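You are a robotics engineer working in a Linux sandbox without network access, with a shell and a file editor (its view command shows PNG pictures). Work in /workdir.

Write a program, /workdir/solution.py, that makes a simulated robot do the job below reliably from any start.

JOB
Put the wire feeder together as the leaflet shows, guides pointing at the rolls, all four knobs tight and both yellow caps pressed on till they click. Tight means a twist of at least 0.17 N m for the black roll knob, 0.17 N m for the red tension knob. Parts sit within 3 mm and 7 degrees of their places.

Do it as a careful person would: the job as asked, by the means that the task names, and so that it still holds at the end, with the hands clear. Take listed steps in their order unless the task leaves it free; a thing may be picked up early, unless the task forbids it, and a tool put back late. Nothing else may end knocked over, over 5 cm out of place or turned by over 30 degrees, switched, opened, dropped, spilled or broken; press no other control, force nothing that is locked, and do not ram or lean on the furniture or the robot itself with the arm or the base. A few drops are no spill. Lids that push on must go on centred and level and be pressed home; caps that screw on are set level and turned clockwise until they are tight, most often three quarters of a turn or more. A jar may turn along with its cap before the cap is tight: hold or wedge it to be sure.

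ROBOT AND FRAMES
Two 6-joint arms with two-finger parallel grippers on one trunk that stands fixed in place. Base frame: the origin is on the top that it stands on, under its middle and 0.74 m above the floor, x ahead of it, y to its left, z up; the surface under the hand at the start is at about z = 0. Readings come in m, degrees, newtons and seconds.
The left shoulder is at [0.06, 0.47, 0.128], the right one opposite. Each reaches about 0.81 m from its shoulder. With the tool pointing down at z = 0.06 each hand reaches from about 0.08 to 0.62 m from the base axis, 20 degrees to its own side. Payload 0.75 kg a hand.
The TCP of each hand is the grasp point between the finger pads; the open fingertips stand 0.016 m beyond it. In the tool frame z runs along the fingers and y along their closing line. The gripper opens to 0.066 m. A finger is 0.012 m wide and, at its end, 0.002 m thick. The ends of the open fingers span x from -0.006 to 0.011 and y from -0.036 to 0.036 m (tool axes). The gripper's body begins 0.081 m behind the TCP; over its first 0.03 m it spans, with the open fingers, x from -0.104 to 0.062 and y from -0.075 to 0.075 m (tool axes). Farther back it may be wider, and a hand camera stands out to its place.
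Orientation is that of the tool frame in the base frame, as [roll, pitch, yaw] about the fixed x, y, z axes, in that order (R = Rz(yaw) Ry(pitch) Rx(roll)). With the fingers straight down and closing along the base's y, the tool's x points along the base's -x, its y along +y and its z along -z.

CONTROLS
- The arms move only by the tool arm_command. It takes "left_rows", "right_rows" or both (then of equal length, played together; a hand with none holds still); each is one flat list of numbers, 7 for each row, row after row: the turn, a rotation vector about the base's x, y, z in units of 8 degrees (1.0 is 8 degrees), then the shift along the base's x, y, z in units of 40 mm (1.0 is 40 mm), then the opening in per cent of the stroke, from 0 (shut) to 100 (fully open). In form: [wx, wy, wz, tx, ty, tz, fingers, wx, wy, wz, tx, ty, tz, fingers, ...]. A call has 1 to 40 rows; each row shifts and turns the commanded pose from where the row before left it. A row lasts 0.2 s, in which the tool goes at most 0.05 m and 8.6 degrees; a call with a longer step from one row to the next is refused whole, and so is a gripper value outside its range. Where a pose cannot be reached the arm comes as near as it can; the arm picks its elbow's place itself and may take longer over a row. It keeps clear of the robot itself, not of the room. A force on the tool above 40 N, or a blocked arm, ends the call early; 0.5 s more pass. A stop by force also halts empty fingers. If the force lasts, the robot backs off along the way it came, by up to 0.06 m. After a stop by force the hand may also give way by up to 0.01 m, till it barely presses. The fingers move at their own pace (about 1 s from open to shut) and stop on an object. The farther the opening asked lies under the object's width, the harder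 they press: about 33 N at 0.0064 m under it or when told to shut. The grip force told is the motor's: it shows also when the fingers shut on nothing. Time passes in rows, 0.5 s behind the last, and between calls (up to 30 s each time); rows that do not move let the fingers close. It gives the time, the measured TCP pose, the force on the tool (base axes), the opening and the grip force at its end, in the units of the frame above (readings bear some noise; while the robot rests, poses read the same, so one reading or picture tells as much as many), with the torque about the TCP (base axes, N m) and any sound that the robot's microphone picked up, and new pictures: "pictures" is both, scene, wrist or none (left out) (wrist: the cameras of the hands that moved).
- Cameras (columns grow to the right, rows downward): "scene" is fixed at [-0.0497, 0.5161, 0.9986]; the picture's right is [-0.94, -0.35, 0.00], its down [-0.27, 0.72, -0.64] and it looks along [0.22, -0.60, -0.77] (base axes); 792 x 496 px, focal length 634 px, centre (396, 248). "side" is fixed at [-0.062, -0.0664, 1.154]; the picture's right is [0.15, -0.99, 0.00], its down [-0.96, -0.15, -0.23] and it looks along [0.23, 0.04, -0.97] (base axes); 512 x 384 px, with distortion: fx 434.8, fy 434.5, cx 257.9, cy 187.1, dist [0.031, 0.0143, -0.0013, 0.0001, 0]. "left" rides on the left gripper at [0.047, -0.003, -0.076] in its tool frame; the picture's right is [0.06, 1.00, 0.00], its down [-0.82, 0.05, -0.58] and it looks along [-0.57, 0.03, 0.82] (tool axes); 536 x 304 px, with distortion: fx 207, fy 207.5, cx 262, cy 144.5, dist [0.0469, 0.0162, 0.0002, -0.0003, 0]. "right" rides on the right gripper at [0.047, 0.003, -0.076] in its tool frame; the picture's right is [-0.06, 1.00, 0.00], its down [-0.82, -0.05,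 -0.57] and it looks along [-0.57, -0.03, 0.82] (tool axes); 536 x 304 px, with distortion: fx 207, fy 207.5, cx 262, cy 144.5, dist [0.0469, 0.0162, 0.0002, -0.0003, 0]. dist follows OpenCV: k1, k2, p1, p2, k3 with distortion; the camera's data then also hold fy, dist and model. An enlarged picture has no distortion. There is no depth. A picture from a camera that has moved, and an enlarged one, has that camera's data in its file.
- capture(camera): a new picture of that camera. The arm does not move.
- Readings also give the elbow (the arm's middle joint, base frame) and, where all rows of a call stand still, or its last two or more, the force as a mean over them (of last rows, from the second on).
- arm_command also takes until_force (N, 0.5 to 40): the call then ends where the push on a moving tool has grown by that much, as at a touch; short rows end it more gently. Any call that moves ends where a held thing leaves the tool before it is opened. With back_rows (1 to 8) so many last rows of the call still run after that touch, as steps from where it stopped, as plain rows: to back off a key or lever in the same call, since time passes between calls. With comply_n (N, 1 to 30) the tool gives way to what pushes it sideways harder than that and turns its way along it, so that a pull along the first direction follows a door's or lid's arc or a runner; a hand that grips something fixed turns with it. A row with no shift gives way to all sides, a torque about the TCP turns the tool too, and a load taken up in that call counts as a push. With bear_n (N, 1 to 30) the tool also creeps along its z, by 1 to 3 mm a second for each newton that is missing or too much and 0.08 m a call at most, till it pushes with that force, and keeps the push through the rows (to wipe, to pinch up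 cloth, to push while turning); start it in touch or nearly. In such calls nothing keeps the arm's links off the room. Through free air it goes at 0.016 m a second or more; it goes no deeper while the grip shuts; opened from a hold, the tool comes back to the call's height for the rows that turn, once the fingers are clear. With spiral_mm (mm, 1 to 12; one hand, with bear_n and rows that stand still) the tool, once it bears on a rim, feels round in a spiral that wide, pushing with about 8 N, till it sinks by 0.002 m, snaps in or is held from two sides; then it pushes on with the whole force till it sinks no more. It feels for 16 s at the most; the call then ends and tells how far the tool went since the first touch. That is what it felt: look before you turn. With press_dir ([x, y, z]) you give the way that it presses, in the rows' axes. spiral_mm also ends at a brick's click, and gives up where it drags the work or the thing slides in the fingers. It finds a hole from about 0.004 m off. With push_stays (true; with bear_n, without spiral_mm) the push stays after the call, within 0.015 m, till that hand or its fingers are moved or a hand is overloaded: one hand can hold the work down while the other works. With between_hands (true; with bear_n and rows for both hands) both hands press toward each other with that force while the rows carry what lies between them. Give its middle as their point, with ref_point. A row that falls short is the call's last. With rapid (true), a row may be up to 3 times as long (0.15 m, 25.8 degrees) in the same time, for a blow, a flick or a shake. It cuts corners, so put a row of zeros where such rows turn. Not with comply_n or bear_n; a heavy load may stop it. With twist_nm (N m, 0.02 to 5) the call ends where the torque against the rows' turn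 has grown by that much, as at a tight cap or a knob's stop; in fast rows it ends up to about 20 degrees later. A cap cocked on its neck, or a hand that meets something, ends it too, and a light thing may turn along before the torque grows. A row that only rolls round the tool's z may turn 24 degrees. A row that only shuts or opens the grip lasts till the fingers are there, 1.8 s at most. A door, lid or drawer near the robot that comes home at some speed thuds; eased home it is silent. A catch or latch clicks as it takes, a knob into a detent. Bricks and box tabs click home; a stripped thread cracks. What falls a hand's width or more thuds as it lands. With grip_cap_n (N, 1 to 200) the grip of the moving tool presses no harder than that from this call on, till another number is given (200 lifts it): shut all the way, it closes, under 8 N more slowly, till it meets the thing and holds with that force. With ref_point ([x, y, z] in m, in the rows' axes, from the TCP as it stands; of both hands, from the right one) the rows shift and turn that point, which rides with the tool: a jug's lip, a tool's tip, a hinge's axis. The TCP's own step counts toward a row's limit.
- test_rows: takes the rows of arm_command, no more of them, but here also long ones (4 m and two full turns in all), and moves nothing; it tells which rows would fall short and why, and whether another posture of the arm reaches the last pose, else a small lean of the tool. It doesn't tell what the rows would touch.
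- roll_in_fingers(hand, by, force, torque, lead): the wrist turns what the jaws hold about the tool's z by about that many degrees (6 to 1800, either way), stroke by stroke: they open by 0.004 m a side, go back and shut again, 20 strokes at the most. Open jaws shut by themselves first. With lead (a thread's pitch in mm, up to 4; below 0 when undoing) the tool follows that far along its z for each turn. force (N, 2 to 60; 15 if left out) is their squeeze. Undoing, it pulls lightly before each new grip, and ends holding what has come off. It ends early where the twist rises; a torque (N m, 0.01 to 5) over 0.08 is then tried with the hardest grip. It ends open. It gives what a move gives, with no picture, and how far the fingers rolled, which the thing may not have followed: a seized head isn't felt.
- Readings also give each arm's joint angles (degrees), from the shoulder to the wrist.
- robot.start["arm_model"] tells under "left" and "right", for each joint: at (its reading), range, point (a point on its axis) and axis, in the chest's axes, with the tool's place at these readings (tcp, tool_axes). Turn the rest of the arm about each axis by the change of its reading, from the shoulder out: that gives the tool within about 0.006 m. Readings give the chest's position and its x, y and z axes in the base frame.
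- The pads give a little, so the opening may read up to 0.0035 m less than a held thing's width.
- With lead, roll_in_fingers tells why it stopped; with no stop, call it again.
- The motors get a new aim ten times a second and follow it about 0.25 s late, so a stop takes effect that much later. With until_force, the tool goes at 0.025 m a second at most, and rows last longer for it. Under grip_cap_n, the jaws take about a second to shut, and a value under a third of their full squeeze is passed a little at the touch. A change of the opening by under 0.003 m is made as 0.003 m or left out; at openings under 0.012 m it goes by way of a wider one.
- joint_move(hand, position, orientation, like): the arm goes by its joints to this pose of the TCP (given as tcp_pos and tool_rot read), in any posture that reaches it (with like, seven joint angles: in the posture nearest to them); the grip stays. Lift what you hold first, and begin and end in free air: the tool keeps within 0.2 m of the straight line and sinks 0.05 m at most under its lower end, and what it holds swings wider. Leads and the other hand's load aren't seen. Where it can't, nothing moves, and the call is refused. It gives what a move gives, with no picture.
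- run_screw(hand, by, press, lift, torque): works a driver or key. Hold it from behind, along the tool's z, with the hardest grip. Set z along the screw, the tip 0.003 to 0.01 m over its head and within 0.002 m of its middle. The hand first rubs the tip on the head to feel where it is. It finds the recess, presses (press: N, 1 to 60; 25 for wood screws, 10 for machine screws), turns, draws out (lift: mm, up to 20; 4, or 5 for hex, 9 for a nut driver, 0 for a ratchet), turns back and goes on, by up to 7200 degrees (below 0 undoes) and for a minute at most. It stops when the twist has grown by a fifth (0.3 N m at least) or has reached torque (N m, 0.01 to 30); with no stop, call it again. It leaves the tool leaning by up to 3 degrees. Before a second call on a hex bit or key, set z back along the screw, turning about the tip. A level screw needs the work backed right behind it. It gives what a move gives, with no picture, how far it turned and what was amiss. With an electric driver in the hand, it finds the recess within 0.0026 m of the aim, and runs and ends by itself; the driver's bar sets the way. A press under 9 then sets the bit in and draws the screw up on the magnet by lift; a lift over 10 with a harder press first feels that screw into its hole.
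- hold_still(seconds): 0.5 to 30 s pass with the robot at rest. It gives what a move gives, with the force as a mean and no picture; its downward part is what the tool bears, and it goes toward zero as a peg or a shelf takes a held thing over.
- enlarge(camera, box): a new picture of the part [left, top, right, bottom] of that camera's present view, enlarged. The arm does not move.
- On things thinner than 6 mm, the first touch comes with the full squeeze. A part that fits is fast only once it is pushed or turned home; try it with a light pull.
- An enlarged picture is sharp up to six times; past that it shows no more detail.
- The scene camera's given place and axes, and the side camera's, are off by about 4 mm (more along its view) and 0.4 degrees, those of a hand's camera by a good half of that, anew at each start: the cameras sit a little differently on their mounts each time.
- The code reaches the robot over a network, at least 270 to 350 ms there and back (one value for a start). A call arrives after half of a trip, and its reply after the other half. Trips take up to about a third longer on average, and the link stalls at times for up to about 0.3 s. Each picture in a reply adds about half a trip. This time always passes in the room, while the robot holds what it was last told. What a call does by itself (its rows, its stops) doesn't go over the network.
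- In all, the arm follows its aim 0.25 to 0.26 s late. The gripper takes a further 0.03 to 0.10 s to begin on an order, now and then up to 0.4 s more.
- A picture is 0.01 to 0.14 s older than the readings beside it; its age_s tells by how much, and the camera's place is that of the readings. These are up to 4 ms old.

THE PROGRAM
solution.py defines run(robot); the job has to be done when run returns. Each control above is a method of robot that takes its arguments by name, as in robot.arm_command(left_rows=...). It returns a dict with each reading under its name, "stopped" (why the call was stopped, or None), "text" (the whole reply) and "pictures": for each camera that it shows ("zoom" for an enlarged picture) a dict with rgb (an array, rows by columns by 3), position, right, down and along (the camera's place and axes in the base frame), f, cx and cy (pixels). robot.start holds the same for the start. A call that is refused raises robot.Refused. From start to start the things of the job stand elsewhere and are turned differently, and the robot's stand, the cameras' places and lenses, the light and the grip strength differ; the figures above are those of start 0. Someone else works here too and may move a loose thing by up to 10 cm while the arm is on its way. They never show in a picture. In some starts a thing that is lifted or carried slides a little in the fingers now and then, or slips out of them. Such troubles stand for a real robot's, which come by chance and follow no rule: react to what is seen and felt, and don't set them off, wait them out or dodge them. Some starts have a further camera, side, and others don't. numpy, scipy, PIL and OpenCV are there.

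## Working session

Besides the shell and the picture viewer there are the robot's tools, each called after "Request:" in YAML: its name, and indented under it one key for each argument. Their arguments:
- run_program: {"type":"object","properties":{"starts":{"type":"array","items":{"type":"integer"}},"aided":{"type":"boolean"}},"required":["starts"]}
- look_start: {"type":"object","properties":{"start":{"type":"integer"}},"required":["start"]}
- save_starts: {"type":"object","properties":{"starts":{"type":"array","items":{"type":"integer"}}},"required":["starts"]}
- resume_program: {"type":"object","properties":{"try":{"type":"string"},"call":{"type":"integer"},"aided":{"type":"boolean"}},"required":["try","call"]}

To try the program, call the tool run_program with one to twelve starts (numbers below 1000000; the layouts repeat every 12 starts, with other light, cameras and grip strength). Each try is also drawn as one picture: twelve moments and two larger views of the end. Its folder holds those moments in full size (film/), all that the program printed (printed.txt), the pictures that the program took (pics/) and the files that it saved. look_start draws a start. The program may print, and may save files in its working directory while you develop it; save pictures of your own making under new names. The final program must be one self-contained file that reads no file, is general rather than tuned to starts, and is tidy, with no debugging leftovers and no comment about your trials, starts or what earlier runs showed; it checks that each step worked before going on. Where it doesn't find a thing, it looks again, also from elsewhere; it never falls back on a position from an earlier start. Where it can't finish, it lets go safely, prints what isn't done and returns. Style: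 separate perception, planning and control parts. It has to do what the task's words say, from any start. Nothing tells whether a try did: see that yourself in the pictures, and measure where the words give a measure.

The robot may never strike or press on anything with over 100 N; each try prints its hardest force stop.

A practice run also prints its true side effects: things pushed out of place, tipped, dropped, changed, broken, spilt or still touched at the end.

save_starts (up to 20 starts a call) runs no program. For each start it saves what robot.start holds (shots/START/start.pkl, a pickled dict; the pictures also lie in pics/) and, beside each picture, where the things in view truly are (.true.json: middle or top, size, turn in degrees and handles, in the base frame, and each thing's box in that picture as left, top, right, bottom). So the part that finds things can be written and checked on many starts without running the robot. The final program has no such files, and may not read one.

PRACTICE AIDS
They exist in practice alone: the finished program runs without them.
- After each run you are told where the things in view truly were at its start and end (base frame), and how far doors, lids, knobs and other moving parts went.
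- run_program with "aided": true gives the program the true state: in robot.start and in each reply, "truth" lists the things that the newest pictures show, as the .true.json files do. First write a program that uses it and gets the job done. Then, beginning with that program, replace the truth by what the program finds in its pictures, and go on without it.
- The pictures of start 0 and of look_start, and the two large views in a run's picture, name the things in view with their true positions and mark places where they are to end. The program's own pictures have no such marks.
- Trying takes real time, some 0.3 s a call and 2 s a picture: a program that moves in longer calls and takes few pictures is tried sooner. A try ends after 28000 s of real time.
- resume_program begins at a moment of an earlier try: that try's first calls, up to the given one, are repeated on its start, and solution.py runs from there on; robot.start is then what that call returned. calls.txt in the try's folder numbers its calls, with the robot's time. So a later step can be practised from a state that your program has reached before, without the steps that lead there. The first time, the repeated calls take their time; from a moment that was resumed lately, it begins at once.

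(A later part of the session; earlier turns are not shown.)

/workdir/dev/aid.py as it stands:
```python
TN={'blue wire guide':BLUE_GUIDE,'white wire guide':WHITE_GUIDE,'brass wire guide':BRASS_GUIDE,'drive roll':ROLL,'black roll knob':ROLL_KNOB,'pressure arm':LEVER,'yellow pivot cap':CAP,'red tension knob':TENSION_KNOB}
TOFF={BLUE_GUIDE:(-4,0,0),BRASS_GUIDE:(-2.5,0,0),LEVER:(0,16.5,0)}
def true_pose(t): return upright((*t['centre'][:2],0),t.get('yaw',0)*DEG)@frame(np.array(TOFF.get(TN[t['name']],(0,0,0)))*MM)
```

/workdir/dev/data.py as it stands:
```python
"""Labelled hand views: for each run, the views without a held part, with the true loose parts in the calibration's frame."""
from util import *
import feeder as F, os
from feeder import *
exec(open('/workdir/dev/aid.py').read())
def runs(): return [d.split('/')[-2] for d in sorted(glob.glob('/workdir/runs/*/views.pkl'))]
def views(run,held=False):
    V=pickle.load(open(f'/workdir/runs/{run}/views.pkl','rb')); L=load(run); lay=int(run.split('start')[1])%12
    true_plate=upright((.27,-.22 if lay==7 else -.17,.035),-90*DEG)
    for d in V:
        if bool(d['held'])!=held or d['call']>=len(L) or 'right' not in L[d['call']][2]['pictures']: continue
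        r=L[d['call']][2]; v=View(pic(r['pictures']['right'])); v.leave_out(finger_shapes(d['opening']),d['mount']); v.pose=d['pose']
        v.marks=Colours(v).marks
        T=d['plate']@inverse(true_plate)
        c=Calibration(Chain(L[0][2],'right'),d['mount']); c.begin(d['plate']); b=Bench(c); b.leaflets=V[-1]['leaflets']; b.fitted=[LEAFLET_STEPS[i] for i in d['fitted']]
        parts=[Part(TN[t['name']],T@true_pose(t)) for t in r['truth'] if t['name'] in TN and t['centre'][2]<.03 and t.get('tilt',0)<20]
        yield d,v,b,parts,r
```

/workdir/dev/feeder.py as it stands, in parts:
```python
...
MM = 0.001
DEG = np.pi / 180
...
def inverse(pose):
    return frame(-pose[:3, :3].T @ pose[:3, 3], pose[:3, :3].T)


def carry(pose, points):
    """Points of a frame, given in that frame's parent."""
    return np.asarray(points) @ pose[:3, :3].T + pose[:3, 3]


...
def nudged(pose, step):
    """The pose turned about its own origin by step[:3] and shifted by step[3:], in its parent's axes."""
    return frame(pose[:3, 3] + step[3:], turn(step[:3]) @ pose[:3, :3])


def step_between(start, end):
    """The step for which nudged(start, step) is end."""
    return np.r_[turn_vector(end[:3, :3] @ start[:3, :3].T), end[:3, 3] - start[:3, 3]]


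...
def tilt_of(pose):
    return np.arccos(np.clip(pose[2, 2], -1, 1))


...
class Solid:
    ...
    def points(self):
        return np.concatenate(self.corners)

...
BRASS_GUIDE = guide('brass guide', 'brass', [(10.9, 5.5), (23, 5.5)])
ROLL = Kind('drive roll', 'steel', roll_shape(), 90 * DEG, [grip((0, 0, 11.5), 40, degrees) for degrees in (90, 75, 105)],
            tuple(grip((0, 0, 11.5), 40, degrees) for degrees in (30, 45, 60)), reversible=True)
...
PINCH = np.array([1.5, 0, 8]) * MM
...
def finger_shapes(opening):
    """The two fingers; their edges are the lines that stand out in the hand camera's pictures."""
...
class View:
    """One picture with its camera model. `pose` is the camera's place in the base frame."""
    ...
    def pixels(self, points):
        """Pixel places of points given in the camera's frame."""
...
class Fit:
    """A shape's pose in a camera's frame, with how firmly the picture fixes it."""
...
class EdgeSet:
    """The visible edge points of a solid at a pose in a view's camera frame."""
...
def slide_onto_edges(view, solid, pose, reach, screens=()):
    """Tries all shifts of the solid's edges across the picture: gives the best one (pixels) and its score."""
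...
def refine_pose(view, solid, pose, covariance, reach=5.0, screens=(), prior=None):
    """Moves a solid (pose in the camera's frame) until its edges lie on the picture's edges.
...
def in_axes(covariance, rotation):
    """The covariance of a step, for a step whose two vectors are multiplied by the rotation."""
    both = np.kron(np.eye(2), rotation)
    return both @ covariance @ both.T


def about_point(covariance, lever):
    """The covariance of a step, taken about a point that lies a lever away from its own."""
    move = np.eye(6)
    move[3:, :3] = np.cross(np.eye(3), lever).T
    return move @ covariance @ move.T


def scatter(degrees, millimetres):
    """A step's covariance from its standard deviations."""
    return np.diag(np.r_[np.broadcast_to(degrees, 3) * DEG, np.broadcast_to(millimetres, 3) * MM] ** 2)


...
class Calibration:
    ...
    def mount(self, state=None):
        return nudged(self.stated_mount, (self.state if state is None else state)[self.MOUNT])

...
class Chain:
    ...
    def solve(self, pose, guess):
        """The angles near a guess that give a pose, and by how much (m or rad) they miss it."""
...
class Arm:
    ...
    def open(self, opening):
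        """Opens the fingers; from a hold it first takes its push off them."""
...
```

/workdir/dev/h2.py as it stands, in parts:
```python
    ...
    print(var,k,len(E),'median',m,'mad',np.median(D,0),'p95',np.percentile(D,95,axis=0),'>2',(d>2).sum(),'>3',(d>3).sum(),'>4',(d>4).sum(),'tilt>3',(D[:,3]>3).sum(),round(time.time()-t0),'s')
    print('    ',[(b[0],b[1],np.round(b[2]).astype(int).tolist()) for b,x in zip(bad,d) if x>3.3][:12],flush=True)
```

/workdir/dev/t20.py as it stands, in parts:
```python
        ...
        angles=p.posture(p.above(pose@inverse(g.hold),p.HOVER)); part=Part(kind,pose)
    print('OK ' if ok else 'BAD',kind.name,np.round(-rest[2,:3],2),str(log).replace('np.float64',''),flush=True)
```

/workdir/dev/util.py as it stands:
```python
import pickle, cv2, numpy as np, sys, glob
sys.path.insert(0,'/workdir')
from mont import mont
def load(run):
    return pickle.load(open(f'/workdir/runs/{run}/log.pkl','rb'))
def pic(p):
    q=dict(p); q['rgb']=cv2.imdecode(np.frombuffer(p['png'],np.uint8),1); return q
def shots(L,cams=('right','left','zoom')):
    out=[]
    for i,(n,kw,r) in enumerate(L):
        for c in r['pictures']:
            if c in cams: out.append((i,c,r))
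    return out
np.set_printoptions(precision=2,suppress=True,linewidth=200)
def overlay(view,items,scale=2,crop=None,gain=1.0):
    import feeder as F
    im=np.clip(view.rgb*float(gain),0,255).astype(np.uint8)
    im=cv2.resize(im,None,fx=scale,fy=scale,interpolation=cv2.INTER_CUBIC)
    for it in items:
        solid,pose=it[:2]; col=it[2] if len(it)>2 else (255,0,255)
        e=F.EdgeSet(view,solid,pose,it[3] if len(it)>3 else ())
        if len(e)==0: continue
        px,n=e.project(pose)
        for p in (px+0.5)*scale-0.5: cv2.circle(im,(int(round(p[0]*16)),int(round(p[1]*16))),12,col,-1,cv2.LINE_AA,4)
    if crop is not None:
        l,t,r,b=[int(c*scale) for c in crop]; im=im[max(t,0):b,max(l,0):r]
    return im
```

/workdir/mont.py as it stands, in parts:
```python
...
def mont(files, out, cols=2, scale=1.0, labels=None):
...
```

```bash
cd /workdir/dev && cat > h2v.py <<'EOF'
def locate2(view, solid, pose, covariance, screens=(), guesses=1, lam=0.0, show=False, near=False):
    edges = EdgeSet(view, solid, pose, screens)
    if len(edges) < 10:
        return Fit(pose, np.zeros((6, 6)), 0.0, len(edges))
    middle = edges.points.mean(axis=0, keepdims=True)
    pixel = view.pixels(carry(pose, middle))[0]
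    moves = np.column_stack([view.pixels(carry(nudged(pose, 1e-5 * step), middle))[0] - pixel for step in np.eye(6)]) / 1e-5
    in_pixels = moves @ covariance @ moves.T + 0.25 * np.eye(2)
    step_per_pixel = covariance @ moves.T @ np.linalg.inv(in_pixels)
    reach = np.clip(3 * np.sqrt(in_pixels.diagonal().max()), 3, 70)
    steps = np.random.default_rng(0).normal(size=(guesses, 6)) @ np.linalg.cholesky(covariance).T
    steps[0] = 0
    slid = []
    for step in steps:
        step = step - step_per_pixel @ moves @ step
        shift, score = slide_onto_edges(view, solid, nudged(pose, step), reach, screens)
        slid.append((score, nudged(pose, step + step_per_pixel @ shift)))
    slid.sort(key=lambda entry: -entry[0])
    starts = [start for _, start in slid[:1 + guesses // 10]] + [pose]
    fits = [refine_pose(view, solid, start, covariance, 6.0, screens, pose) for start in starts]
    if near: fits.append(refine_pose(view, solid, pose, covariance, 2.5, screens, pose))
    def chi(fit):
        s=step_between(pose,fit.pose); return s@np.linalg.solve(covariance,s)
    if show: print([(round(f.support,3),f.count,round(chi(f),1),np.round(step_between(pose,f.pose)[3:]/MM,1).tolist()) for f in fits])
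    return max(fits, key=lambda fit: fit.support * min(1.0, fit.count / (0.7 * len(edges)))-lam*min(chi(fit),16))
def gen(view,mount,opening,kind,pose,sig,**kw):
    yaw = 0.01 if not kind.period else 3 if kind is ROLL else 0.4
    doubt = about_point(scatter((0.4, 4, yaw), sig), pose[:3, 3] - PINCH)
    fit = locate2(view, kind.shape, inverse(mount) @ pose, in_axes(doubt, mount[:3, :3].T), [(finger_shapes(opening), inverse(mount), 0.3 * MM)], 30,**kw)
    return mount@fit.pose,fit.support
def v1(v,m,o,k,p,first): return gen(v,m,o,k,p,(2,.3,2) if first else (.7,.3,2))
def v2(v,m,o,k,p,first): return gen(v,m,o,k,p,(2,.3,2),lam=.005,near=True)
def v3(v,m,o,k,p,first): return gen(v,m,o,k,p,(1.5,.3,2) if first else (.5,.3,2),lam=.005,near=True)
def v4(v,m,o,k,p,first): return gen(v,m,o,k,p,(.8,.3,2),lam=.005,near=True)
EOF
cat > h3.py <<'EOF'
from data import *
exec(open('h2v.py').read())
for h in pickle.load(open('/workdir/tmp/holds_bra.pkl','rb')):
    if h['run'] in('034_start159','014_start29') and h['views'][0]['call']<150:
        pose=h['pose']
        for v in h['views']:
            print(v['call'],end=' '); pose,s=gen(View(pic(v['pic'])),v['mount'],v['opening'],BRASS_GUIDE,pose,(2,.3,2),lam=.005,show=True,near=True)
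EOF
export OMP_NUM_THREADS=1 OPENBLAS_NUM_THREADS=1
python3 h3.py | sed 's/np.float64//g'
(python3 h2.py v1,v2 bra,blu,red > ../tmp/a.txt &  python3 h2.py v3,v4 bra,blu,red > ../tmp/b.txt; wait); cat ../tmp/a.txt ../tmp/b.txt
```

```text
135 [(0.355, 183, (3.8), [-0.3, -1.1, 1.5]), (0.35, 184, (4.3), [-0.3, -0.9, 1.7]), (0.362, 183, (5.2), [-0.3, -1.2, 2.4]), (0.364, 183, (4.9), [-0.3, -1.3, 2.2]), (0.367, 183, (5.1), [-0.3, -1.2, 2.3]), (0.335, 178, (2.1), [-0.2, -2.1, 0.9])]
137 [(0.518, 115, (5.2), [-0.1, 0.8, 3.1]), (0.495, 183, (2.3), [-0.4, 0.4, 0.8]), (0.528, 116, (5.0), [-0.1, 0.8, 3.0]), (0.505, 183, (4.8), [-0.6, 0.6, 1.3]), (0.505, 182, (5.0), [-0.6, 0.7, 1.3]), (0.485, 183, (2.0), [-0.4, 0.4, 0.6])]
145 [(0.569, 168, (14.5), [-0.1, 3.2, 4.7]), (0.476, 183, (0.7), [0.0, 0.5, -0.1]), (0.471, 183, (0.5), [0.0, 0.5, -0.1]), (0.462, 184, (0.4), [0.0, 0.5, -0.2]), (0.483, 183, (0.7), [0.1, 0.4, -0.3]), (0.464, 183, (0.4), [0.0, 0.5, -0.2])]
66 [(0.474, 183, (1.8), [0.0, -0.5, 2.3]), (0.472, 183, (1.7), [0.0, -0.5, 2.2]), (0.473, 183, (1.7), [0.0, -0.5, 2.1]), (0.471, 183, (1.6), [0.0, -0.5, 2.1]), (0.471, 183, (1.6), [0.0, -0.5, 2.1]), (0.474, 183, (1.6), [0.0, -0.6, 2.1])]
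68 [(0.508, 183, (1.3), [-0.2, 0.1, 0.1]), (0.514, 183, (1.2), [-0.2, 0.1, 0.1]), (0.519, 183, (1.2), [-0.2, 0.1, 0.0]), (0.517, 183, (1.2), [-0.2, 0.1, 0.0]), (0.514, 183, (1.2), [-0.2, 0.1, 0.1]), (0.509, 183, (1.2), [-0.2, 0.0, -0.1])]
75 [(0.461, 181, (2.4), [0.1, 0.9, 2.5]), (0.464, 181, (1.5), [0.0, 0.7, 1.8]), (0.486, 185, (16.8), [0.8, 1.3, 6.8]), (0.463, 182, (2.0), [0.1, 0.8, 2.3]), (0.447, 181, (2.2), [0.1, 0.9, 2.4]), (0.444, 184, (1.4), [0.1, 0.3, 0.3])]
78 [(0.54, 184, (2.4), [0.2, -2.4, 0.8]), (0.532, 184, (2.2), [0.1, -2.4, 0.8]), (0.542, 184, (2.3), [0.1, -2.4, 0.7]), (0.534, 184, (2.1), [0.1, -2.4, 0.8]), (0.54, 184, (2.3), [0.1, -2.4, 0.8]), (0.463, 183, (4.4), [0.2, -3.0, 0.2])]
88 [(0.488, 177, (13.6), [0.7, 0.7, 6.2]), (0.484, 172, (13.1), [0.8, 1.5, 6.8]), (0.451, 185, (11.3), [0.8, 1.3, 5.6]), (0.444, 181, (8.9), [0.6, 1.3, 5.8]), (0.448, 181, (8.1), [0.6, 1.1, 5.2]), (0.444, 185, (4.7), [0.3, 0.3, 1.2])]
91 [(0.51, 183, (0.5), [-0.0, -0.5, -1.1]), (0.506, 183, (0.8), [0.0, -0.5, -1.3]), (0.511, 183, (0.7), [-0.0, -0.5, -1.1]), (0.502, 183, (0.7), [-0.0, -0.5, -1.2]), (0.505, 183, (0.7), [-0.0, -0.5, -1.3]), (0.501, 183, (0.7), [-0.0, -0.5, -1.2])]
95 [(0.495, 184, (1.8), [0.2, 0.2, 0.2]), (0.46, 175, (2.6), [0.4, 0.6, 2.1]), (0.488, 183, (1.7), [0.2, 0.2, 0.2]), (0.483, 184, (1.9), [0.2, 0.2, 0.3]), (0.488, 180, (1.8), [0.2, 0.2, 0.6]), (0.492, 182, (1.8), [0.2, 0.3, 0.4])]
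v1 bra 139 median [-0.9  0.1  1.1  0.1] mad [0.4 0.3 0.5 0.5] p95 [1.1 0.7 1.3 1.4] >2 4 >3 2 >4 0 tilt>3 0 48 s
     []
v1 blu 139 median [-0.6  0.2  0.9 -0. ] mad [0.4 0.3 0.4 0.5] p95 [1.  0.7 1.3 1.6] >2 2 >3 0 >4 0 tilt>3 0 47 s
     []
v1 red 234 median [-0.6 -0.1  0.3  0.3] mad [0.3 0.2 0.3 0.2] p95 [0.9 0.8 1.  1. ] >2 2 >3 0 >4 0 tilt>3 0 60 s
     []
v2 bra 139 median [-0.8  0.1  1.1  0.1] mad [0.5 0.3 0.5 0.5] p95 [1.2 0.7 1.5 1.8] >2 5 >3 1 >4 1 tilt>3 3 57 s
     [('01429', 145, [-6, -1, 6, 4])]
v2 blu 139 median [-0.6  0.2  0.8 -0. ] mad [0.4 0.3 0.4 0.6] p95 [1.  0.7 1.4 1.6] >2 2 >3 1 >4 0 tilt>3 0 58 s
     []
v2 red 234 median [-0.6 -0.1  0.3  0.3] mad [0.3 0.2 0.3 0.2] p95 [0.9 0.8 1.  1.1] >2 4 >3 0 >4 0 tilt>3 0 77 s
     []
v3 bra 139 median [-0.8  0.1  1.1  0.1] mad [0.4 0.3 0.4 0.5] p95 [1.1 0.7 1.2 1.3] >2 2 >3 0 >4 0 tilt>3 1 49 s
     []
v3 blu 139 median [-0.6  0.2  0.9 -0.1] mad [0.4 0.3 0.4 0.5] p95 [0.9 0.7 1.2 1.6] >2 1 >3 0 >4 0 tilt>3 0 50 s
     []
v3 red 234 median [-0.6 -0.1  0.3  0.3] mad [0.3 0.2 0.3 0.2] p95 [0.9 0.8 1.  1. ] >2 2 >3 0 >4 0 tilt>3 0 57 s
     []
v4 bra 139 median [-0.9  0.1  1.1  0.1] mad [0.5 0.3 0.5 0.5] p95 [1.1 0.7 1.3 1.4] >2 4 >3 1 >4 0 tilt>3 1 53 s
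     [('01429', 145, [-4, 0, 4, -1])]
v4 blu 139 median [-0.6  0.2  0.8 -0.1] mad [0.4 0.3 0.4 0.6] p95 [1.  0.7 1.4 1.5] >2 2 >3 0 >4 0 tilt>3 0 52 s
     []
v4 red 234 median [-0.6 -0.1  0.3  0.3] mad [0.3 0.2 0.3 0.2] p95 [0.9 0.8 1.  1. ] >2 3 >3 0 >4 0 tilt>3 0 72 s
     []
```

```bash
cd /workdir/dev && cat >> h2v.py <<'EOF'
def v5(v,m,o,k,p,first): return gen(v,m,o,k,p,(.7,.3,2))
def v6(v,m,o,k,p,first): return gen(v,m,o,k,p,(.7,.3,2),lam=.005)
def v7(v,m,o,k,p,first): return gen(v,m,o,k,p,(1.5,.3,2) if first else (.6,.3,2),lam=.005)
def v8(v,m,o,k,p,first): return gen(v,m,o,k,p,(1.5,.3,2) if first else (.6,.3,2))
EOF
export OMP_NUM_THREADS=1 OPENBLAS_NUM_THREADS=1
(python3 h2.py v5,v6 bra,blu,pre,dri > ../tmp/a.txt &  python3 h2.py v7,v8 bra,blu,pre,dri > ../tmp/b.txt; wait); cat ../tmp/a.txt ../tmp/b.txt
```

```text
v5 bra 139 median [-0.9  0.1  1.1  0.1] mad [0.4 0.3 0.4 0.5] p95 [1.1 0.7 1.3 1.4] >2 4 >3 1 >4 0 tilt>3 1 58 s
     []
v5 blu 139 median [-0.6  0.2  0.8 -0. ] mad [0.4 0.3 0.4 0.5] p95 [1.  0.7 1.3 1.6] >2 1 >3 0 >4 0 tilt>3 0 56 s
     []
v5 pre 266 median [-0.8 -0.1  0.9  0.3] mad [0.4 0.3 0.3 0.5] p95 [0.9 0.7 0.8 1. ] >2 1 >3 0 >4 0 tilt>3 0 90 s
     []
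v5 dri 267 median [-0.4  0.1  0.   0.3] mad [0.3 0.2 0.3 0.5] p95 [0.8 0.6 0.7 5.3] >2 0 >3 0 >4 0 tilt>3 29 89 s
     []
v6 bra 139 median [-0.8  0.1  1.1  0.1] mad [0.4 0.3 0.5 0.5] p95 [1.1 0.7 1.3 1.4] >2 4 >3 0 >4 0 tilt>3 1 64 s
     []
v6 blu 139 median [-0.6  0.2  0.8 -0.1] mad [0.4 0.3 0.4 0.5] p95 [1.  0.7 1.3 1.6] >2 1 >3 0 >4 0 tilt>3 0 52 s
     []
v6 pre 266 median [-0.8 -0.1  0.9  0.3] mad [0.4 0.3 0.3 0.5] p95 [0.9 0.7 0.8 1. ] >2 1 >3 0 >4 0 tilt>3 0 83 s
     []
v6 dri 267 median [-0.4  0.1  0.   0.3] mad [0.3 0.2 0.3 0.5] p95 [0.7 0.6 0.7 4.1] >2 0 >3 0 >4 0 tilt>3 21 83 s
     []
v7 bra 139 median [-0.9  0.1  1.1  0.1] mad [0.4 0.3 0.5 0.4] p95 [1.1 0.7 1.2 1.3] >2 2 >3 0 >4 0 tilt>3 0 62 s
     []
v7 blu 139 median [-0.6  0.2  0.9  0. ] mad [0.4 0.3 0.4 0.5] p95 [1.  0.7 1.3 1.6] >2 1 >3 0 >4 0 tilt>3 0 59 s
     []
v7 pre 266 median [-0.8 -0.1  0.9  0.3] mad [0.4 0.3 0.3 0.5] p95 [0.9 0.7 0.8 1. ] >2 1 >3 0 >4 0 tilt>3 0 81 s
     []
v7 dri 267 median [-0.4  0.1  0.   0.3] mad [0.3 0.2 0.3 0.5] p95 [0.8 0.6 0.7 4.2] >2 0 >3 0 >4 0 tilt>3 22 83 s
     []
v8 bra 139 median [-0.9  0.1  1.1  0.1] mad [0.4 0.3 0.5 0.5] p95 [1.1 0.7 1.3 1.5] >2 3 >3 2 >4 0 tilt>3 0 55 s
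     []
v8 blu 139 median [-0.6  0.2  0.9  0. ] mad [0.4 0.3 0.4 0.5] p95 [1.  0.7 1.3 1.6] >2 2 >3 0 >4 0 tilt>3 0 56 s
     []
v8 pre 266 median [-0.8 -0.1  0.9  0.3] mad [0.4 0.3 0.3 0.5] p95 [0.9 0.7 0.8 1. ] >2 1 >3 0 >4 0 tilt>3 0 87 s
     []
v8 dri 267 median [-0.5  0.1  0.   0.3] mad [0.3 0.2 0.3 0.5] p95 [0.8 0.6 0.7 5.6] >2 1 >3 0 >4 0 tilt>3 27 78 s
     []
```

```bash
cd /workdir/dev && cat >> h2v.py <<'EOF'
def v9(v,m,o,k,p,first): return gen(v,m,o,k,p,(.7,.3,2),lam=.01)
def v10(v,m,o,k,p,first): return gen(v,m,o,k,p,(.7,.3,2),lam=.02)
EOF
sed -i 's/for b,x in zip(bad,d) if x>3.3\]\[:12\]/for b,x,t in zip(bad,d,D[:,3]) if x>3.3 or t>4][:22]/' h2.py
export OMP_NUM_THREADS=1 OPENBLAS_NUM_THREADS=1
(python3 h2.py v9 bra,dri,yel,bla > ../tmp/a.txt &  python3 h2.py v10 bra,dri,yel,bla > ../tmp/b.txt; wait); cat ../tmp/a.txt ../tmp/b.txt
```

```text
v9 bra 139 median [-0.9  0.1  1.1  0.1] mad [0.4 0.3 0.5 0.5] p95 [1.1 0.7 1.3 1.4] >2 4 >3 0 >4 0 tilt>3 1 59 s
     []
v9 dri 267 median [-0.4  0.1  0.   0.3] mad [0.3 0.2 0.3 0.5] p95 [0.7 0.6 0.7 4.1] >2 0 >3 0 >4 0 tilt>3 22 87 s
     [('01837', 99, [0, 0, 0, 6]), ('01841', 104, [-2, 0, 1, 6]), ('01854', 105, [-1, 0, 0, -7]), ('01866', 144, [-1, 0, 0, 5]), ('01926', 94, [0, 0, -1, 5]), ('01945', 119, [-1, 0, 0, 8]), ('01946', 138, [-1, 0, 1, 7]), ('021117', 105, [-1, 0, 0, 6]), ('022122', 170, [-1, 0, 0, 6]), ('022126', 118, [-1, 0, -2, -4]), ('034155', 84, [-1, 0, 0, 7]), ('034162', 115, [-1, 1, 0, -6]), ('034162', 122, [-1, 0, 0, 4]), ('034165', 103, [-1, 0, 0, 5])]
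v9 yel 123 median [-0.7  0.   0.9  0.2] mad [0.3 0.3 0.5 0.6] p95 [0.9 0.9 1.4 1.1] >2 1 >3 0 >4 0 tilt>3 0 59 s
     []
v9 bla 260 median [-0.7 -0.   0.7  0.3] mad [0.3 0.2 0.3 0.5] p95 [0.9 0.6 0.9 1.2] >2 0 >3 0 >4 0 tilt>3 0 83 s
     []
v10 bra 139 median [-0.9  0.1  1.1  0.1] mad [0.4 0.3 0.5 0.5] p95 [1.1 0.7 1.4 1.3] >2 5 >3 1 >4 1 tilt>3 0 60 s
     [('028152', 92, [-2, 0, -5, 0])]
v10 dri 267 median [-0.4  0.1  0.   0.3] mad [0.3 0.2 0.3 0.5] p95 [0.8 0.6 0.7 4.1] >2 0 >3 0 >4 0 tilt>3 22 80 s
     [('01837', 99, [0, 0, 0, 6]), ('01841', 104, [-2, 0, 1, 6]), ('01854', 105, [-1, 0, 0, -7]), ('01866', 144, [-1, 0, 0, 5]), ('01926', 94, [0, 0, -1, 5]), ('01945', 119, [-1, 0, 0, 8]), ('01946', 138, [-1, 0, 1, 7]), ('021117', 105, [-1, 0, 0, 6]), ('022122', 170, [-1, 0, 0, 6]), ('022126', 118, [-1, 0, -2, -4]), ('034155', 84, [-1, 0, 0, 7]), ('034162', 115, [-1, 1, 1, -7]), ('034162', 122, [-1, 0, 0, 5]), ('034165', 103, [-1, 0, 0, 5])]
v10 yel 123 median [-0.7  0.   0.9  0.2] mad [0.3 0.3 0.5 0.6] p95 [0.9 0.9 1.4 1.1] >2 1 >3 0 >4 0 tilt>3 0 63 s
     []
v10 bla 260 median [-0.7 -0.   0.7  0.3] mad [0.3 0.2 0.3 0.5] p95 [0.9 0.6 0.9 1.2] >2 0 >3 0 >4 0 tilt>3 0 81 s
     []
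```

```bash
cd /workdir/dev && cat > h3.py <<'EOF'
from data import *
exec(open('h2v.py').read())
want={('018_start37',99),('019_start45',119),('019_start46',138),('034_start155',84),('022_start122',170),('018_start54',105)}
ims=[];lab=[]
for h in pickle.load(open('/workdir/tmp/holds_dri.pkl','rb')):
    if any((h['run'],v['call']) in want for v in h['views']):
        pose=h['pose']; print(h['run'])
        for v in h['views']:
            vw=View(pic(v['pic'])); old=pose
            pose,s=gen(vw,v['mount'],v['opening'],ROLL,pose,(.7,.3,2),lam=.005)
            print('  ',v['call'],round(s,2),step_between(old,pose)[:3]/DEG,step_between(old,pose)[3:]/MM,'tilt',round(tilt_of(v['tool']@pose)/DEG,1),v['truth'] and v['truth'][1])
            if (h['run'],v['call']) in want:
                sc=[(finger_shapes(v['opening']), inverse(v['mount']), 0.3 * MM)]
                ims.append(overlay(vw,[(ROLL.shape,inverse(v['mount'])@old,(0,255,0),sc),(ROLL.shape,inverse(v['mount'])@pose,(255,0,255),sc)],4,(190,40,335,175),1.3)); lab.append(str(v['call']))
mont(ims,'/workdir/tmp/m.png',3,1.0,lab)
EOF
python3 h3.py
```

```text
018_start37
   90 0.64 [-0.1  0.  -1.3] [-0.1  0.1 -0.2] tilt 0.5 1
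   92 0.77 [0.  0.1 0.1] [ 0.2 -0.2 -0.3] tilt 2.1 2
   99 0.71 [-0.1 -5.9  0.6] [-1.3  0.1 -0.1] tilt 6.1 0
018_start54
   103 0.4 [ 0.1 -4.1 -2.9] [-1.6  0.5 -0.1] tilt 9.9 1
   105 0.52 [1.  2.6 1. ] [ 1.1 -0.  -1. ] tilt 2.7 10
   113 0.64 [-0.  -2.4 -2. ] [-0.5 -0.6 -2.6] tilt 3.2 0
019_start45
   113 0.53 [ 0.2 -0.4  0.6] [-0.2 -0.1  0.3] tilt 1.0 1
   115 0.61 [ 0.  -0.3 -0.5] [ 0.   0.  -0.2] tilt 0.3 1
   119 0.65 [ 0.2 -7.6  0.8] [-1.9 -0.1  0.3] tilt 7.9 0
019_start46
   131 0.62 [-0.2  0.2 -0.1] [-0.6  0.1  0.4] tilt 0.3 0
   133 0.74 [ 0.2 -0.1 -0.1] [ 0.  -0.2  0. ] tilt 1.6 2
   138 0.69 [-0.1 -7.3  0.4] [-1.8  0.1  0.2] tilt 7.4 0
022_start122
   163 0.65 [-0.3  0.5  0.3] [-0.2  0.1 -0.9] tilt 0.7 0
   165 0.77 [ 0.2  0.4 -0.1] [ 0.2 -0.1 -0.2] tilt 1.3 2
   170 0.63 [-0.1 -6.3 -0.1] [-1.8  0.   0.2] tilt 6.0 0
034_start155
   78 0.63 [-0.2  0.1 -0.9] [-0.3  0.  -0.2] tilt 0.4 1
   80 0.76 [ 0.   0.2 -0.3] [ 0.2 -0.1 -0.3] tilt 1.4 1
   84 0.68 [ 0.  -8.   0.9] [-2.2  0.2  0.8] tilt 8.0 0
```

View /workdir/tmp/m.png

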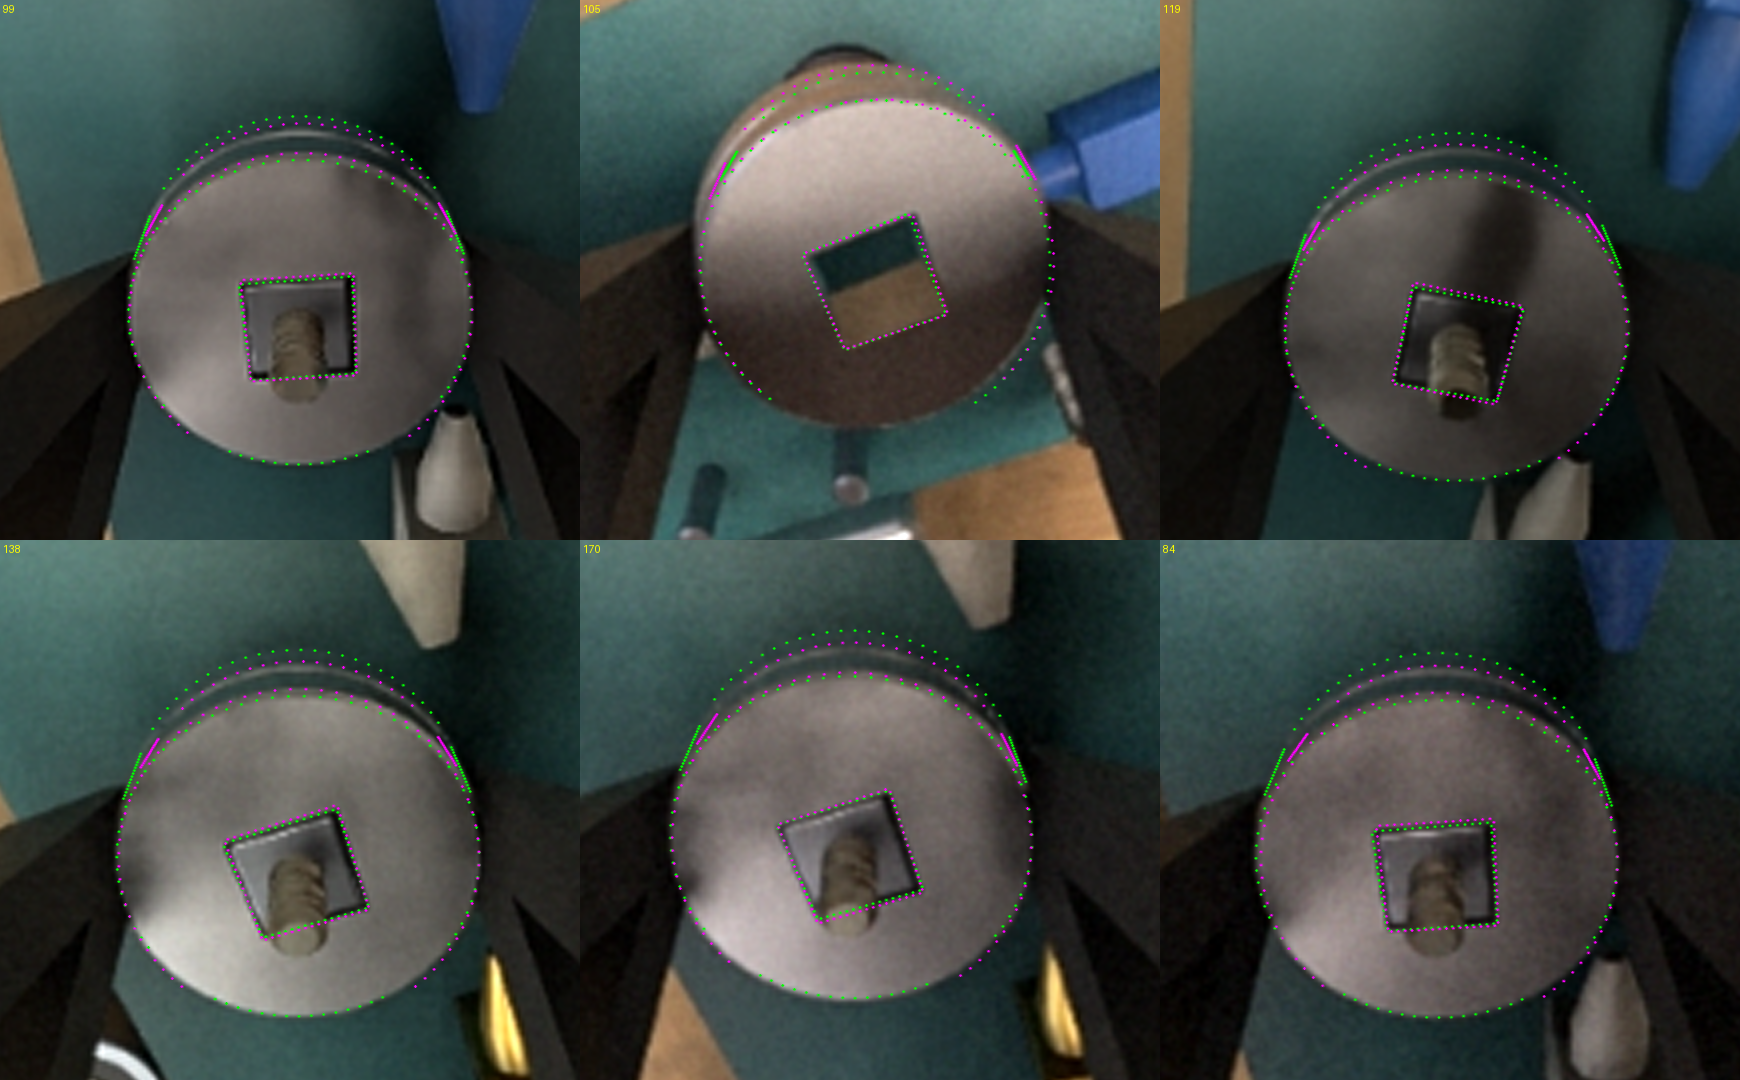

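```bash
cd /workdir/dev && cat ed.py && sed -n 1,261p ../src/55_planner.py
```

```text
import glob
def path(f): return glob.glob(f'/workdir/src/{f}*')[0] if '/' not in f else f
def sub(f,a,b,cnt=1):
    f=path(f); s=open(f).read(); assert a in s,(f,a); open(f,'w').write(s.replace(a,b,cnt))
def between(f,a,b,new):
    f=path(f); s=open(f).read(); i=s.index(a); j=s.index(b,i) if b else len(s); open(f,'w').write(s[:i]+new+s[j:])
# =============================================================================
# Planning: grasps, routes and places to look from
# =============================================================================

@dataclass
class Grasp:
    """A way to take hold of a part: the tool's pose, and the part's pose in the tool once it is held."""
    tool: np.ndarray
    hold: np.ndarray
    width: float
    firm: bool
    opening: float = FULL_OPENING
    hover: np.ndarray = None
    cost: float = 0.0


class Planner:
    """Chooses poses and ways for the hand that it can reach and that touch nothing."""

    REACH = 0.592
    HOVER = 42 * MM
    PITCHES = np.array([0, 12, 22, 32, 42, 48, 54]) * DEG
    ROLLS = np.array([0, 10, 18]) * DEG
    DETOUR, AWKWARD = 3.0, 10.0

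    def __init__(self, bench):
        self.bench, self.calibration, self.chain = bench, bench.calibration, bench.calibration.chain
        self.shunned = []

    def posture(self, pose):
        """The joint readings for a true pose of the tool, or None where it has no comfortable ones."""
        wrist = self.chain.wrist(pose)
        if not 0.12 < np.linalg.norm(wrist) < self.REACH or TRUNK.clearance(self.chain.shoulder + wrist[None]) < 65 * MM:
            return None
        angles = self.calibration.angles_for(pose, self.chain.elbow_up(pose))
        if angles is None or angles[4] < 12 * DEG or abs(angles[3]) > 100 * DEG:
            return None
        return angles if (np.abs(self.chain.limits - angles[:, None]).min() > 4 * DEG
                          and (np.clip(angles, *self.chain.limits.T) == angles).all()) else None

    def above(self, pose, rise):
        """The pose raised, and drawn toward the shoulder where it would be out of reach."""
        wrist = self.chain.wrist(pose) + rise * Z
        farthest = np.sqrt((self.REACH - MM) ** 2 - wrist[2] ** 2)
        return shifted(pose, rise * Z - wrist * (1, 1, 0) * max(0.0, 1 - farthest / np.hypot(*wrist[:2])))

    @staticmethod
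    def clearance(points, solids):
        """The least distance of points from solids, up to 30 mm."""
        least = 30 * MM
        for shape, pose in solids:
            local = carry(inverse(pose), points)
            near = local[np.linalg.norm(local - shape.middle, axis=1) < shape.radius + least]
            if len(near):
                least = min(least, shape.clearance(near).min())
        return least

    def route(self, start, goal, opening, held=None):
        """Postures that lead to the goal over everything in the way, no higher than need be, and the room they have to spare."""
        points, solids = hand_points(opening), self.bench.solids()
        if held:
            points = np.r_[points, carry(held.pose, held.kind.shape.points)]

        def room(pose):
            placed = carry(pose, points)
            return min(self.clearance(placed, solids), placed[:, 2].min() - 25 * MM)

        ends = [self.calibration.tool(angles) for angles in (start, goal)]
        room_at_ends = np.array([room(pose) for pose in ends])

        def spare(pose):
            away = np.linalg.norm([pose[:3, 3] - end[:3, 3] for end in ends], axis=1)
            return room(pose) - min(22 * MM, (room_at_ends - 3 * MM + 0.2 * away).min())

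        options = []
        for height in (0, 0.09, 0.12, 0.15, 0.19, 0.25, 0.32):
            vias = [self.posture(self.above(pose, height - pose[2, 3])) for pose in ends if pose[2, 3] < height]
            if any(via is None for via in vias):
                continue
            path = [*vias, goal]
            samples = np.concatenate([np.linspace(a, b, 3 + int(np.abs((b - a) * (1, 1, 1, 0.5, 0.5, 0.25)).max() / 0.04))
                                      for a, b in zip([start, *path], path)])
            options.append((path, min(spare(self.calibration.tool(angles)) for angles in samples)))
            if options[-1][1] >= 0:
                break
        if options[-1][1] < 0: print('   ROUTE TIGHT', [round(o[1] / MM) for o in options])  #D
        return max(options, key=lambda option: option[1])

    def pinches(self, part, firm, pitch, roll):
        """The grasps of a part for which the tool leans this much from the vertical."""
        for spin, (point, closing, width) in itertools.product(part.kind.spins, part.kind.grips if firm else part.kind.spare_grips):
            pose = part.pose @ spin
            point, closing = carry(pose, point), pose[:3, :3] @ closing
            if abs(closing[2]) > 0.14:
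                continue
            sides = (closing, -closing) if part.kind.period > np.pi else (closing,)
            for across, lean in itertools.product(sides, {(r, p, 0.0) for r in (-roll, roll) for p in (-pitch, pitch)}):
                down = unit(across[2] * across - Z)
                axes = np.column_stack([np.cross(across, down), across, down]) @ turn(lean)
                tool = frame(point - axes @ PINCH, axes)
                too_deep = max(0.0, 1.5 * MM - carry(tool, hand_points(width + 16 * MM))[:, 2].min()) / -axes[2, 2]
                if too_deep < 5.5 * MM:
                    tool = shifted(tool, -too_deep * axes[:, 2])
                    yield Grasp(tool, inverse(tool) @ turned_about(pose, point, turn_onto(across, axes[:, 1])), width, firm)

    def failures_near(self, tool):
        return sum(np.linalg.norm(step_between(tool, pose) * (0.04, 0.04, 0.04, 1, 1, 1)) < 25 * MM for pose in self.shunned)

    def _weigh(self, grasp, solids, angles):
        """Sets a grasp's opening, hover posture and cost; tells whether it can be done."""
        hover_pose = self.above(grasp.tool, self.HOVER)
        grasp.hover = self.posture(hover_pose)
        if grasp.hover is None or abs(grasp.hover[5]) > 160 * DEG or self.posture(grasp.tool) is None:
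            return False
        way_down = [nudged(grasp.tool, share * step_between(grasp.tool, hover_pose)) for share in (0, 0.4)]
        rooms = []
        for gap in (12 * MM, 8 * MM, 5 * MM, 3.5 * MM):
            opening = min(grasp.width + 2 * gap, FULL_OPENING)
            points = np.concatenate([carry(pose, hand_points(opening)) for pose in way_down])
            rooms.append((min(self.clearance(points, solids), 2 * gap), opening))
            if rooms[-1][0] > min(gap, 2 * gap - 8 * MM):
                break
        room, grasp.opening = max(rooms)
        cramped = 10 * np.exp(-room / (5 * MM)) if room > 0 else 10 - 4 * room / MM
        folded = 9 * max(0.0, grasp.hover[2] - 144 * DEG)
        grasp.cost = cramped + folded + 0.15 * abs(grasp.hover[5] - angles[5]) + 1.5 * self.failures_near(grasp.tool)
        return room > -3 * MM

    def way_out(self, part):
        """The level shift that takes a part clear of what it touches before it is lifted, or None if it stands free."""
        solids = self.bench.solids(but=[part])
        points = np.concatenate([carry(part.pose, part.kind.shape.points) + rise * Z for rise in (2 * MM, 12 * MM, 22 * MM)])
        if part.level > 10 * MM or self.clearance(points, solids) > 3 * MM:
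            return None
        return max((turn(Z * way) @ X * 9 * MM for way in np.arange(0, 360, 30) * DEG), key=lambda shift: self.clearance(points + shift, solids))

    def placement(self, step, hold, angles):
        """The best way to bring a held part to its seat: (cost, turn of the part on the seat), or None."""
        pinch = carry(inverse(hold), PINCH)
        if tilt_of(FINGERS_DOWN @ hold) > 15 * DEG or np.linalg.norm(pinch[:2] - np.array(step.leading) * MM) > 12 * MM:
            return None
        out_of_view = carry(hold, step.kind.shape.points)[:, 0].max() > 45 * MM
        points, solids, options = hand_points(step.kind.grips[0][2] + 10 * MM), self.bench.solids(), []
        for spin in step.kind.spins[::1 if step.kind.period else 3]:
            tool = self.bench.seat(step) @ spin @ inverse(hold)
            posture = self.posture(tool)
            if posture is not None and abs(posture[5]) < 160 * DEG:
                room = self.clearance(carry(tool, points) + (step.rest + 2 * MM) * Z, solids)
                if room > 0:
                    options.append((4 * np.exp(-room / (2 * MM)) + 0.15 * abs(posture[5] - angles[5]) + 1.5 * out_of_view, spin))
        return min(options, key=lambda option: option[0], default=None)

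    @staticmethod
    def best_rest(kind, hold, width):
        """The most upright way in which a part held like this can be laid on the table."""
        heights = carry(inverse(hold), hand_points(width + 20 * MM)) @ kind.spun_rests[:, 2, :3].T + kind.spun_rests[:, 2, 3]
        return kind.spun_rests[np.argmax(np.minimum(heights.min(axis=0), -4 * MM))]

    def grasp_for(self, part, step, angles):
        """The best grasp of a part, or None. One that can't take it straight to its seat has the cost of a detour."""
        def least_cost(firm, pitch, roll):
            return 3 * pitch + 12 * roll + (0 if firm and np.hypot(pitch, roll) < 15 * DEG else self.DETOUR)

        solids, best = self.bench.solids(but=[part]), None
        for way in sorted(itertools.product((True, False), self.PITCHES, self.ROLLS), key=lambda way: least_cost(*way)):
            for grasp in self.pinches(part, *way):
                rest = self.best_rest(part.kind, grasp.hold, grasp.width)
                cost = least_cost(*way) + 2 * self.DETOUR * tilt_of(rest)
                if (best and cost >= best.cost) or not self._weigh(grasp, solids, angles):
                    continue
                grasp.cost += cost
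                if cost < self.DETOUR and not (best and grasp.cost >= best.cost):
                    placement = self.placement(step, grasp.hold, grasp.hover)
                    grasp.cost += min(placement[0], 0.9 * self.DETOUR) if placement else self.DETOUR
                if not best or grasp.cost < best.cost:
                    best = grasp
            if best and best.cost <= least_cost(*way):
                break
        return best

    def can_right(self, part):
        """Whether a part that isn't upright can be taken with ease, and so that it can be put down more upright."""
        solids = self.bench.solids()
        return any(tilt_of(self.best_rest(part.kind, grasp.hold, grasp.width)) < tilt_of(part.pose) - 30 * DEG
                   and self._weigh(grasp, solids, np.zeros(6)) and grasp.cost < 1.5
                   for firm in (True, False) for pitch in self.PITCHES for grasp in self.pinches(part, firm, pitch, 0.0))

    def free_spots(self, kind, near, taker):
        """Spots of the table with room for a part and within easy reach of this arm and the taker's, the best first."""
        spots = TABLE_GRID[self.bench.bare_table()]
        room = np.min([shape.clearance(carry(inverse(pose), spots + 5 * MM * Z)) for shape, pose in self.bench.solids()], axis=0)
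        merit = np.minimum(room - kind.shape.radius, 45 * MM) - 0.05 * np.linalg.norm(spots - near, axis=1)
        for chain in (self.chain, taker.chain):
            merit -= np.maximum(np.abs(np.linalg.norm((spots - chain.shoulder)[:, :2], axis=1) - 0.36) - 0.15, 0)
        merit -= np.maximum(0.19 - np.linalg.norm(spots, axis=1), 0)
        return spots[np.argsort(-merit)[:180:3]]

    def set_down(self, held, width, angles, taker):
        """A pose for a held part on a free spot of the table, upright or such that the taker can right it; or None."""
        solids, points = self.bench.solids(), hand_points(min(width + 24 * MM, FULL_OPENING))
        rest = self.best_rest(held.kind, held.pose, width)
        for spot in self.free_spots(held.kind, self.calibration.tool(angles)[:3, 3], taker):
            options = []
            for yaw in np.arange(0, 360, 30) * DEG:
                pose = upright(spot, yaw) @ rest
                tool = pose @ inverse(held.pose)
                hover = self.posture(self.above(tool, self.HOVER))
                if (hover is not None and not self.failures_near(tool) and self.posture(tool) is not None
                        and self.clearance(np.r_[carry(tool, points), carry(pose, held.kind.shape.points)], solids) > 20 * MM):
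                    options.append((abs(hover[5] - angles[5]) + abs(hover[3]), pose, hover))
            for _, pose, hover in sorted(options, key=lambda option: option[0]):
                if ((tilt_of(pose) < 15 * DEG or taker.can_right(Part(held.kind, pose)))
                        and self.route(angles, hover, width, held)[1] > -5 * MM):
                    return pose
        return None

    def parking(self):
        """The posture in which the arm waits, high up and out of the other's way."""
        return self.posture(upright((0.3, self.chain.shoulder[1], 0.28), np.pi) @ FINGERS_DOWN)

    def lookouts(self):
        """Postures high over the table, from which to look for the feeder."""
        return [self.posture(upright((0.25, y, 0.25), np.pi) @ FINGERS_DOWN) for y in (-0.25, -0.08, -0.45, -0.25)]

    def bearings(self):
        """Poses of the tool from which to look at the plate, each reckoned from what is known of it by then."""
        for shift, askew in (((-0.06, 0, 0.2), 0), ((-0.02, -0.1, 0.17), -24), ((0, -0.07, 0.09), 5),
                             ((-0.03, 0.06, 0.16), 23), ((0, 0.05, 0.085), 5)):
            plate = self.calibration.plate()[:3, 3]
            place = self.above(frame(plate + shift) @ FINGERS_DOWN, 0)[:3, 3]
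            yield upright(place, heading(place - plate) + askew * DEG) @ FINGERS_DOWN

    def inspections(self, step, angles):
        """Postures from which to look down on a step's seat, the nearest first."""
        place = self.bench.seat(step)[:3, 3] + 85 * MM * Z
        postures = (self.posture(upright(place, yaw) @ FINGERS_DOWN) for yaw in np.arange(45, 360, 90) * DEG)
        return sorted((posture for posture in postures if posture is not None), key=lambda posture: abs(posture[5] - angles[5]))

    def viewpoints(self):
        """Poses of the tool from which to look over the table."""
        foot, inward = self.chain.shoulder * (1, 1, 0), -np.sign(self.chain.shoulder[1]) * Z
        return [upright(foot + turn(inward * way) @ (out, 0, 0.19), yaw) @ FINGERS_DOWN
                for out in (0.2, 0.3, 0.4, 0.5) for way in np.arange(0, 111, 15) * DEG for yaw in np.arange(0, 360, 45) * DEG]

    def best_viewpoint(self, view, viewpoints, interest, angles):
        """Takes from a list the viewpoint that shows most of the table's points of interest, and gives its posture."""
        points, solids, mount = hand_points(FULL_OPENING), self.bench.solids(), self.calibration.mount()
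        here = self.calibration.tool(angles)

        def gain(pose):
            grid = carry(inverse(pose @ mount), TABLE_GRID)
            effort = np.abs(step_between(here, pose)) @ (0.1, 0.1, 0.1, 1, 1, 1)
            return (interest * view.shows(view.pixels(grid), 12) * ramp(np.linalg.norm(grid, axis=1), 0.5, 0.3)).sum() / (2 + effort)

        viewpoints.sort(key=gain)
        while viewpoints:
            pose = viewpoints.pop()
            posture = self.posture(pose)
            if posture is not None and self.clearance(carry(pose, points), solids) >= 30 * MM:
                return posture
        return None
```

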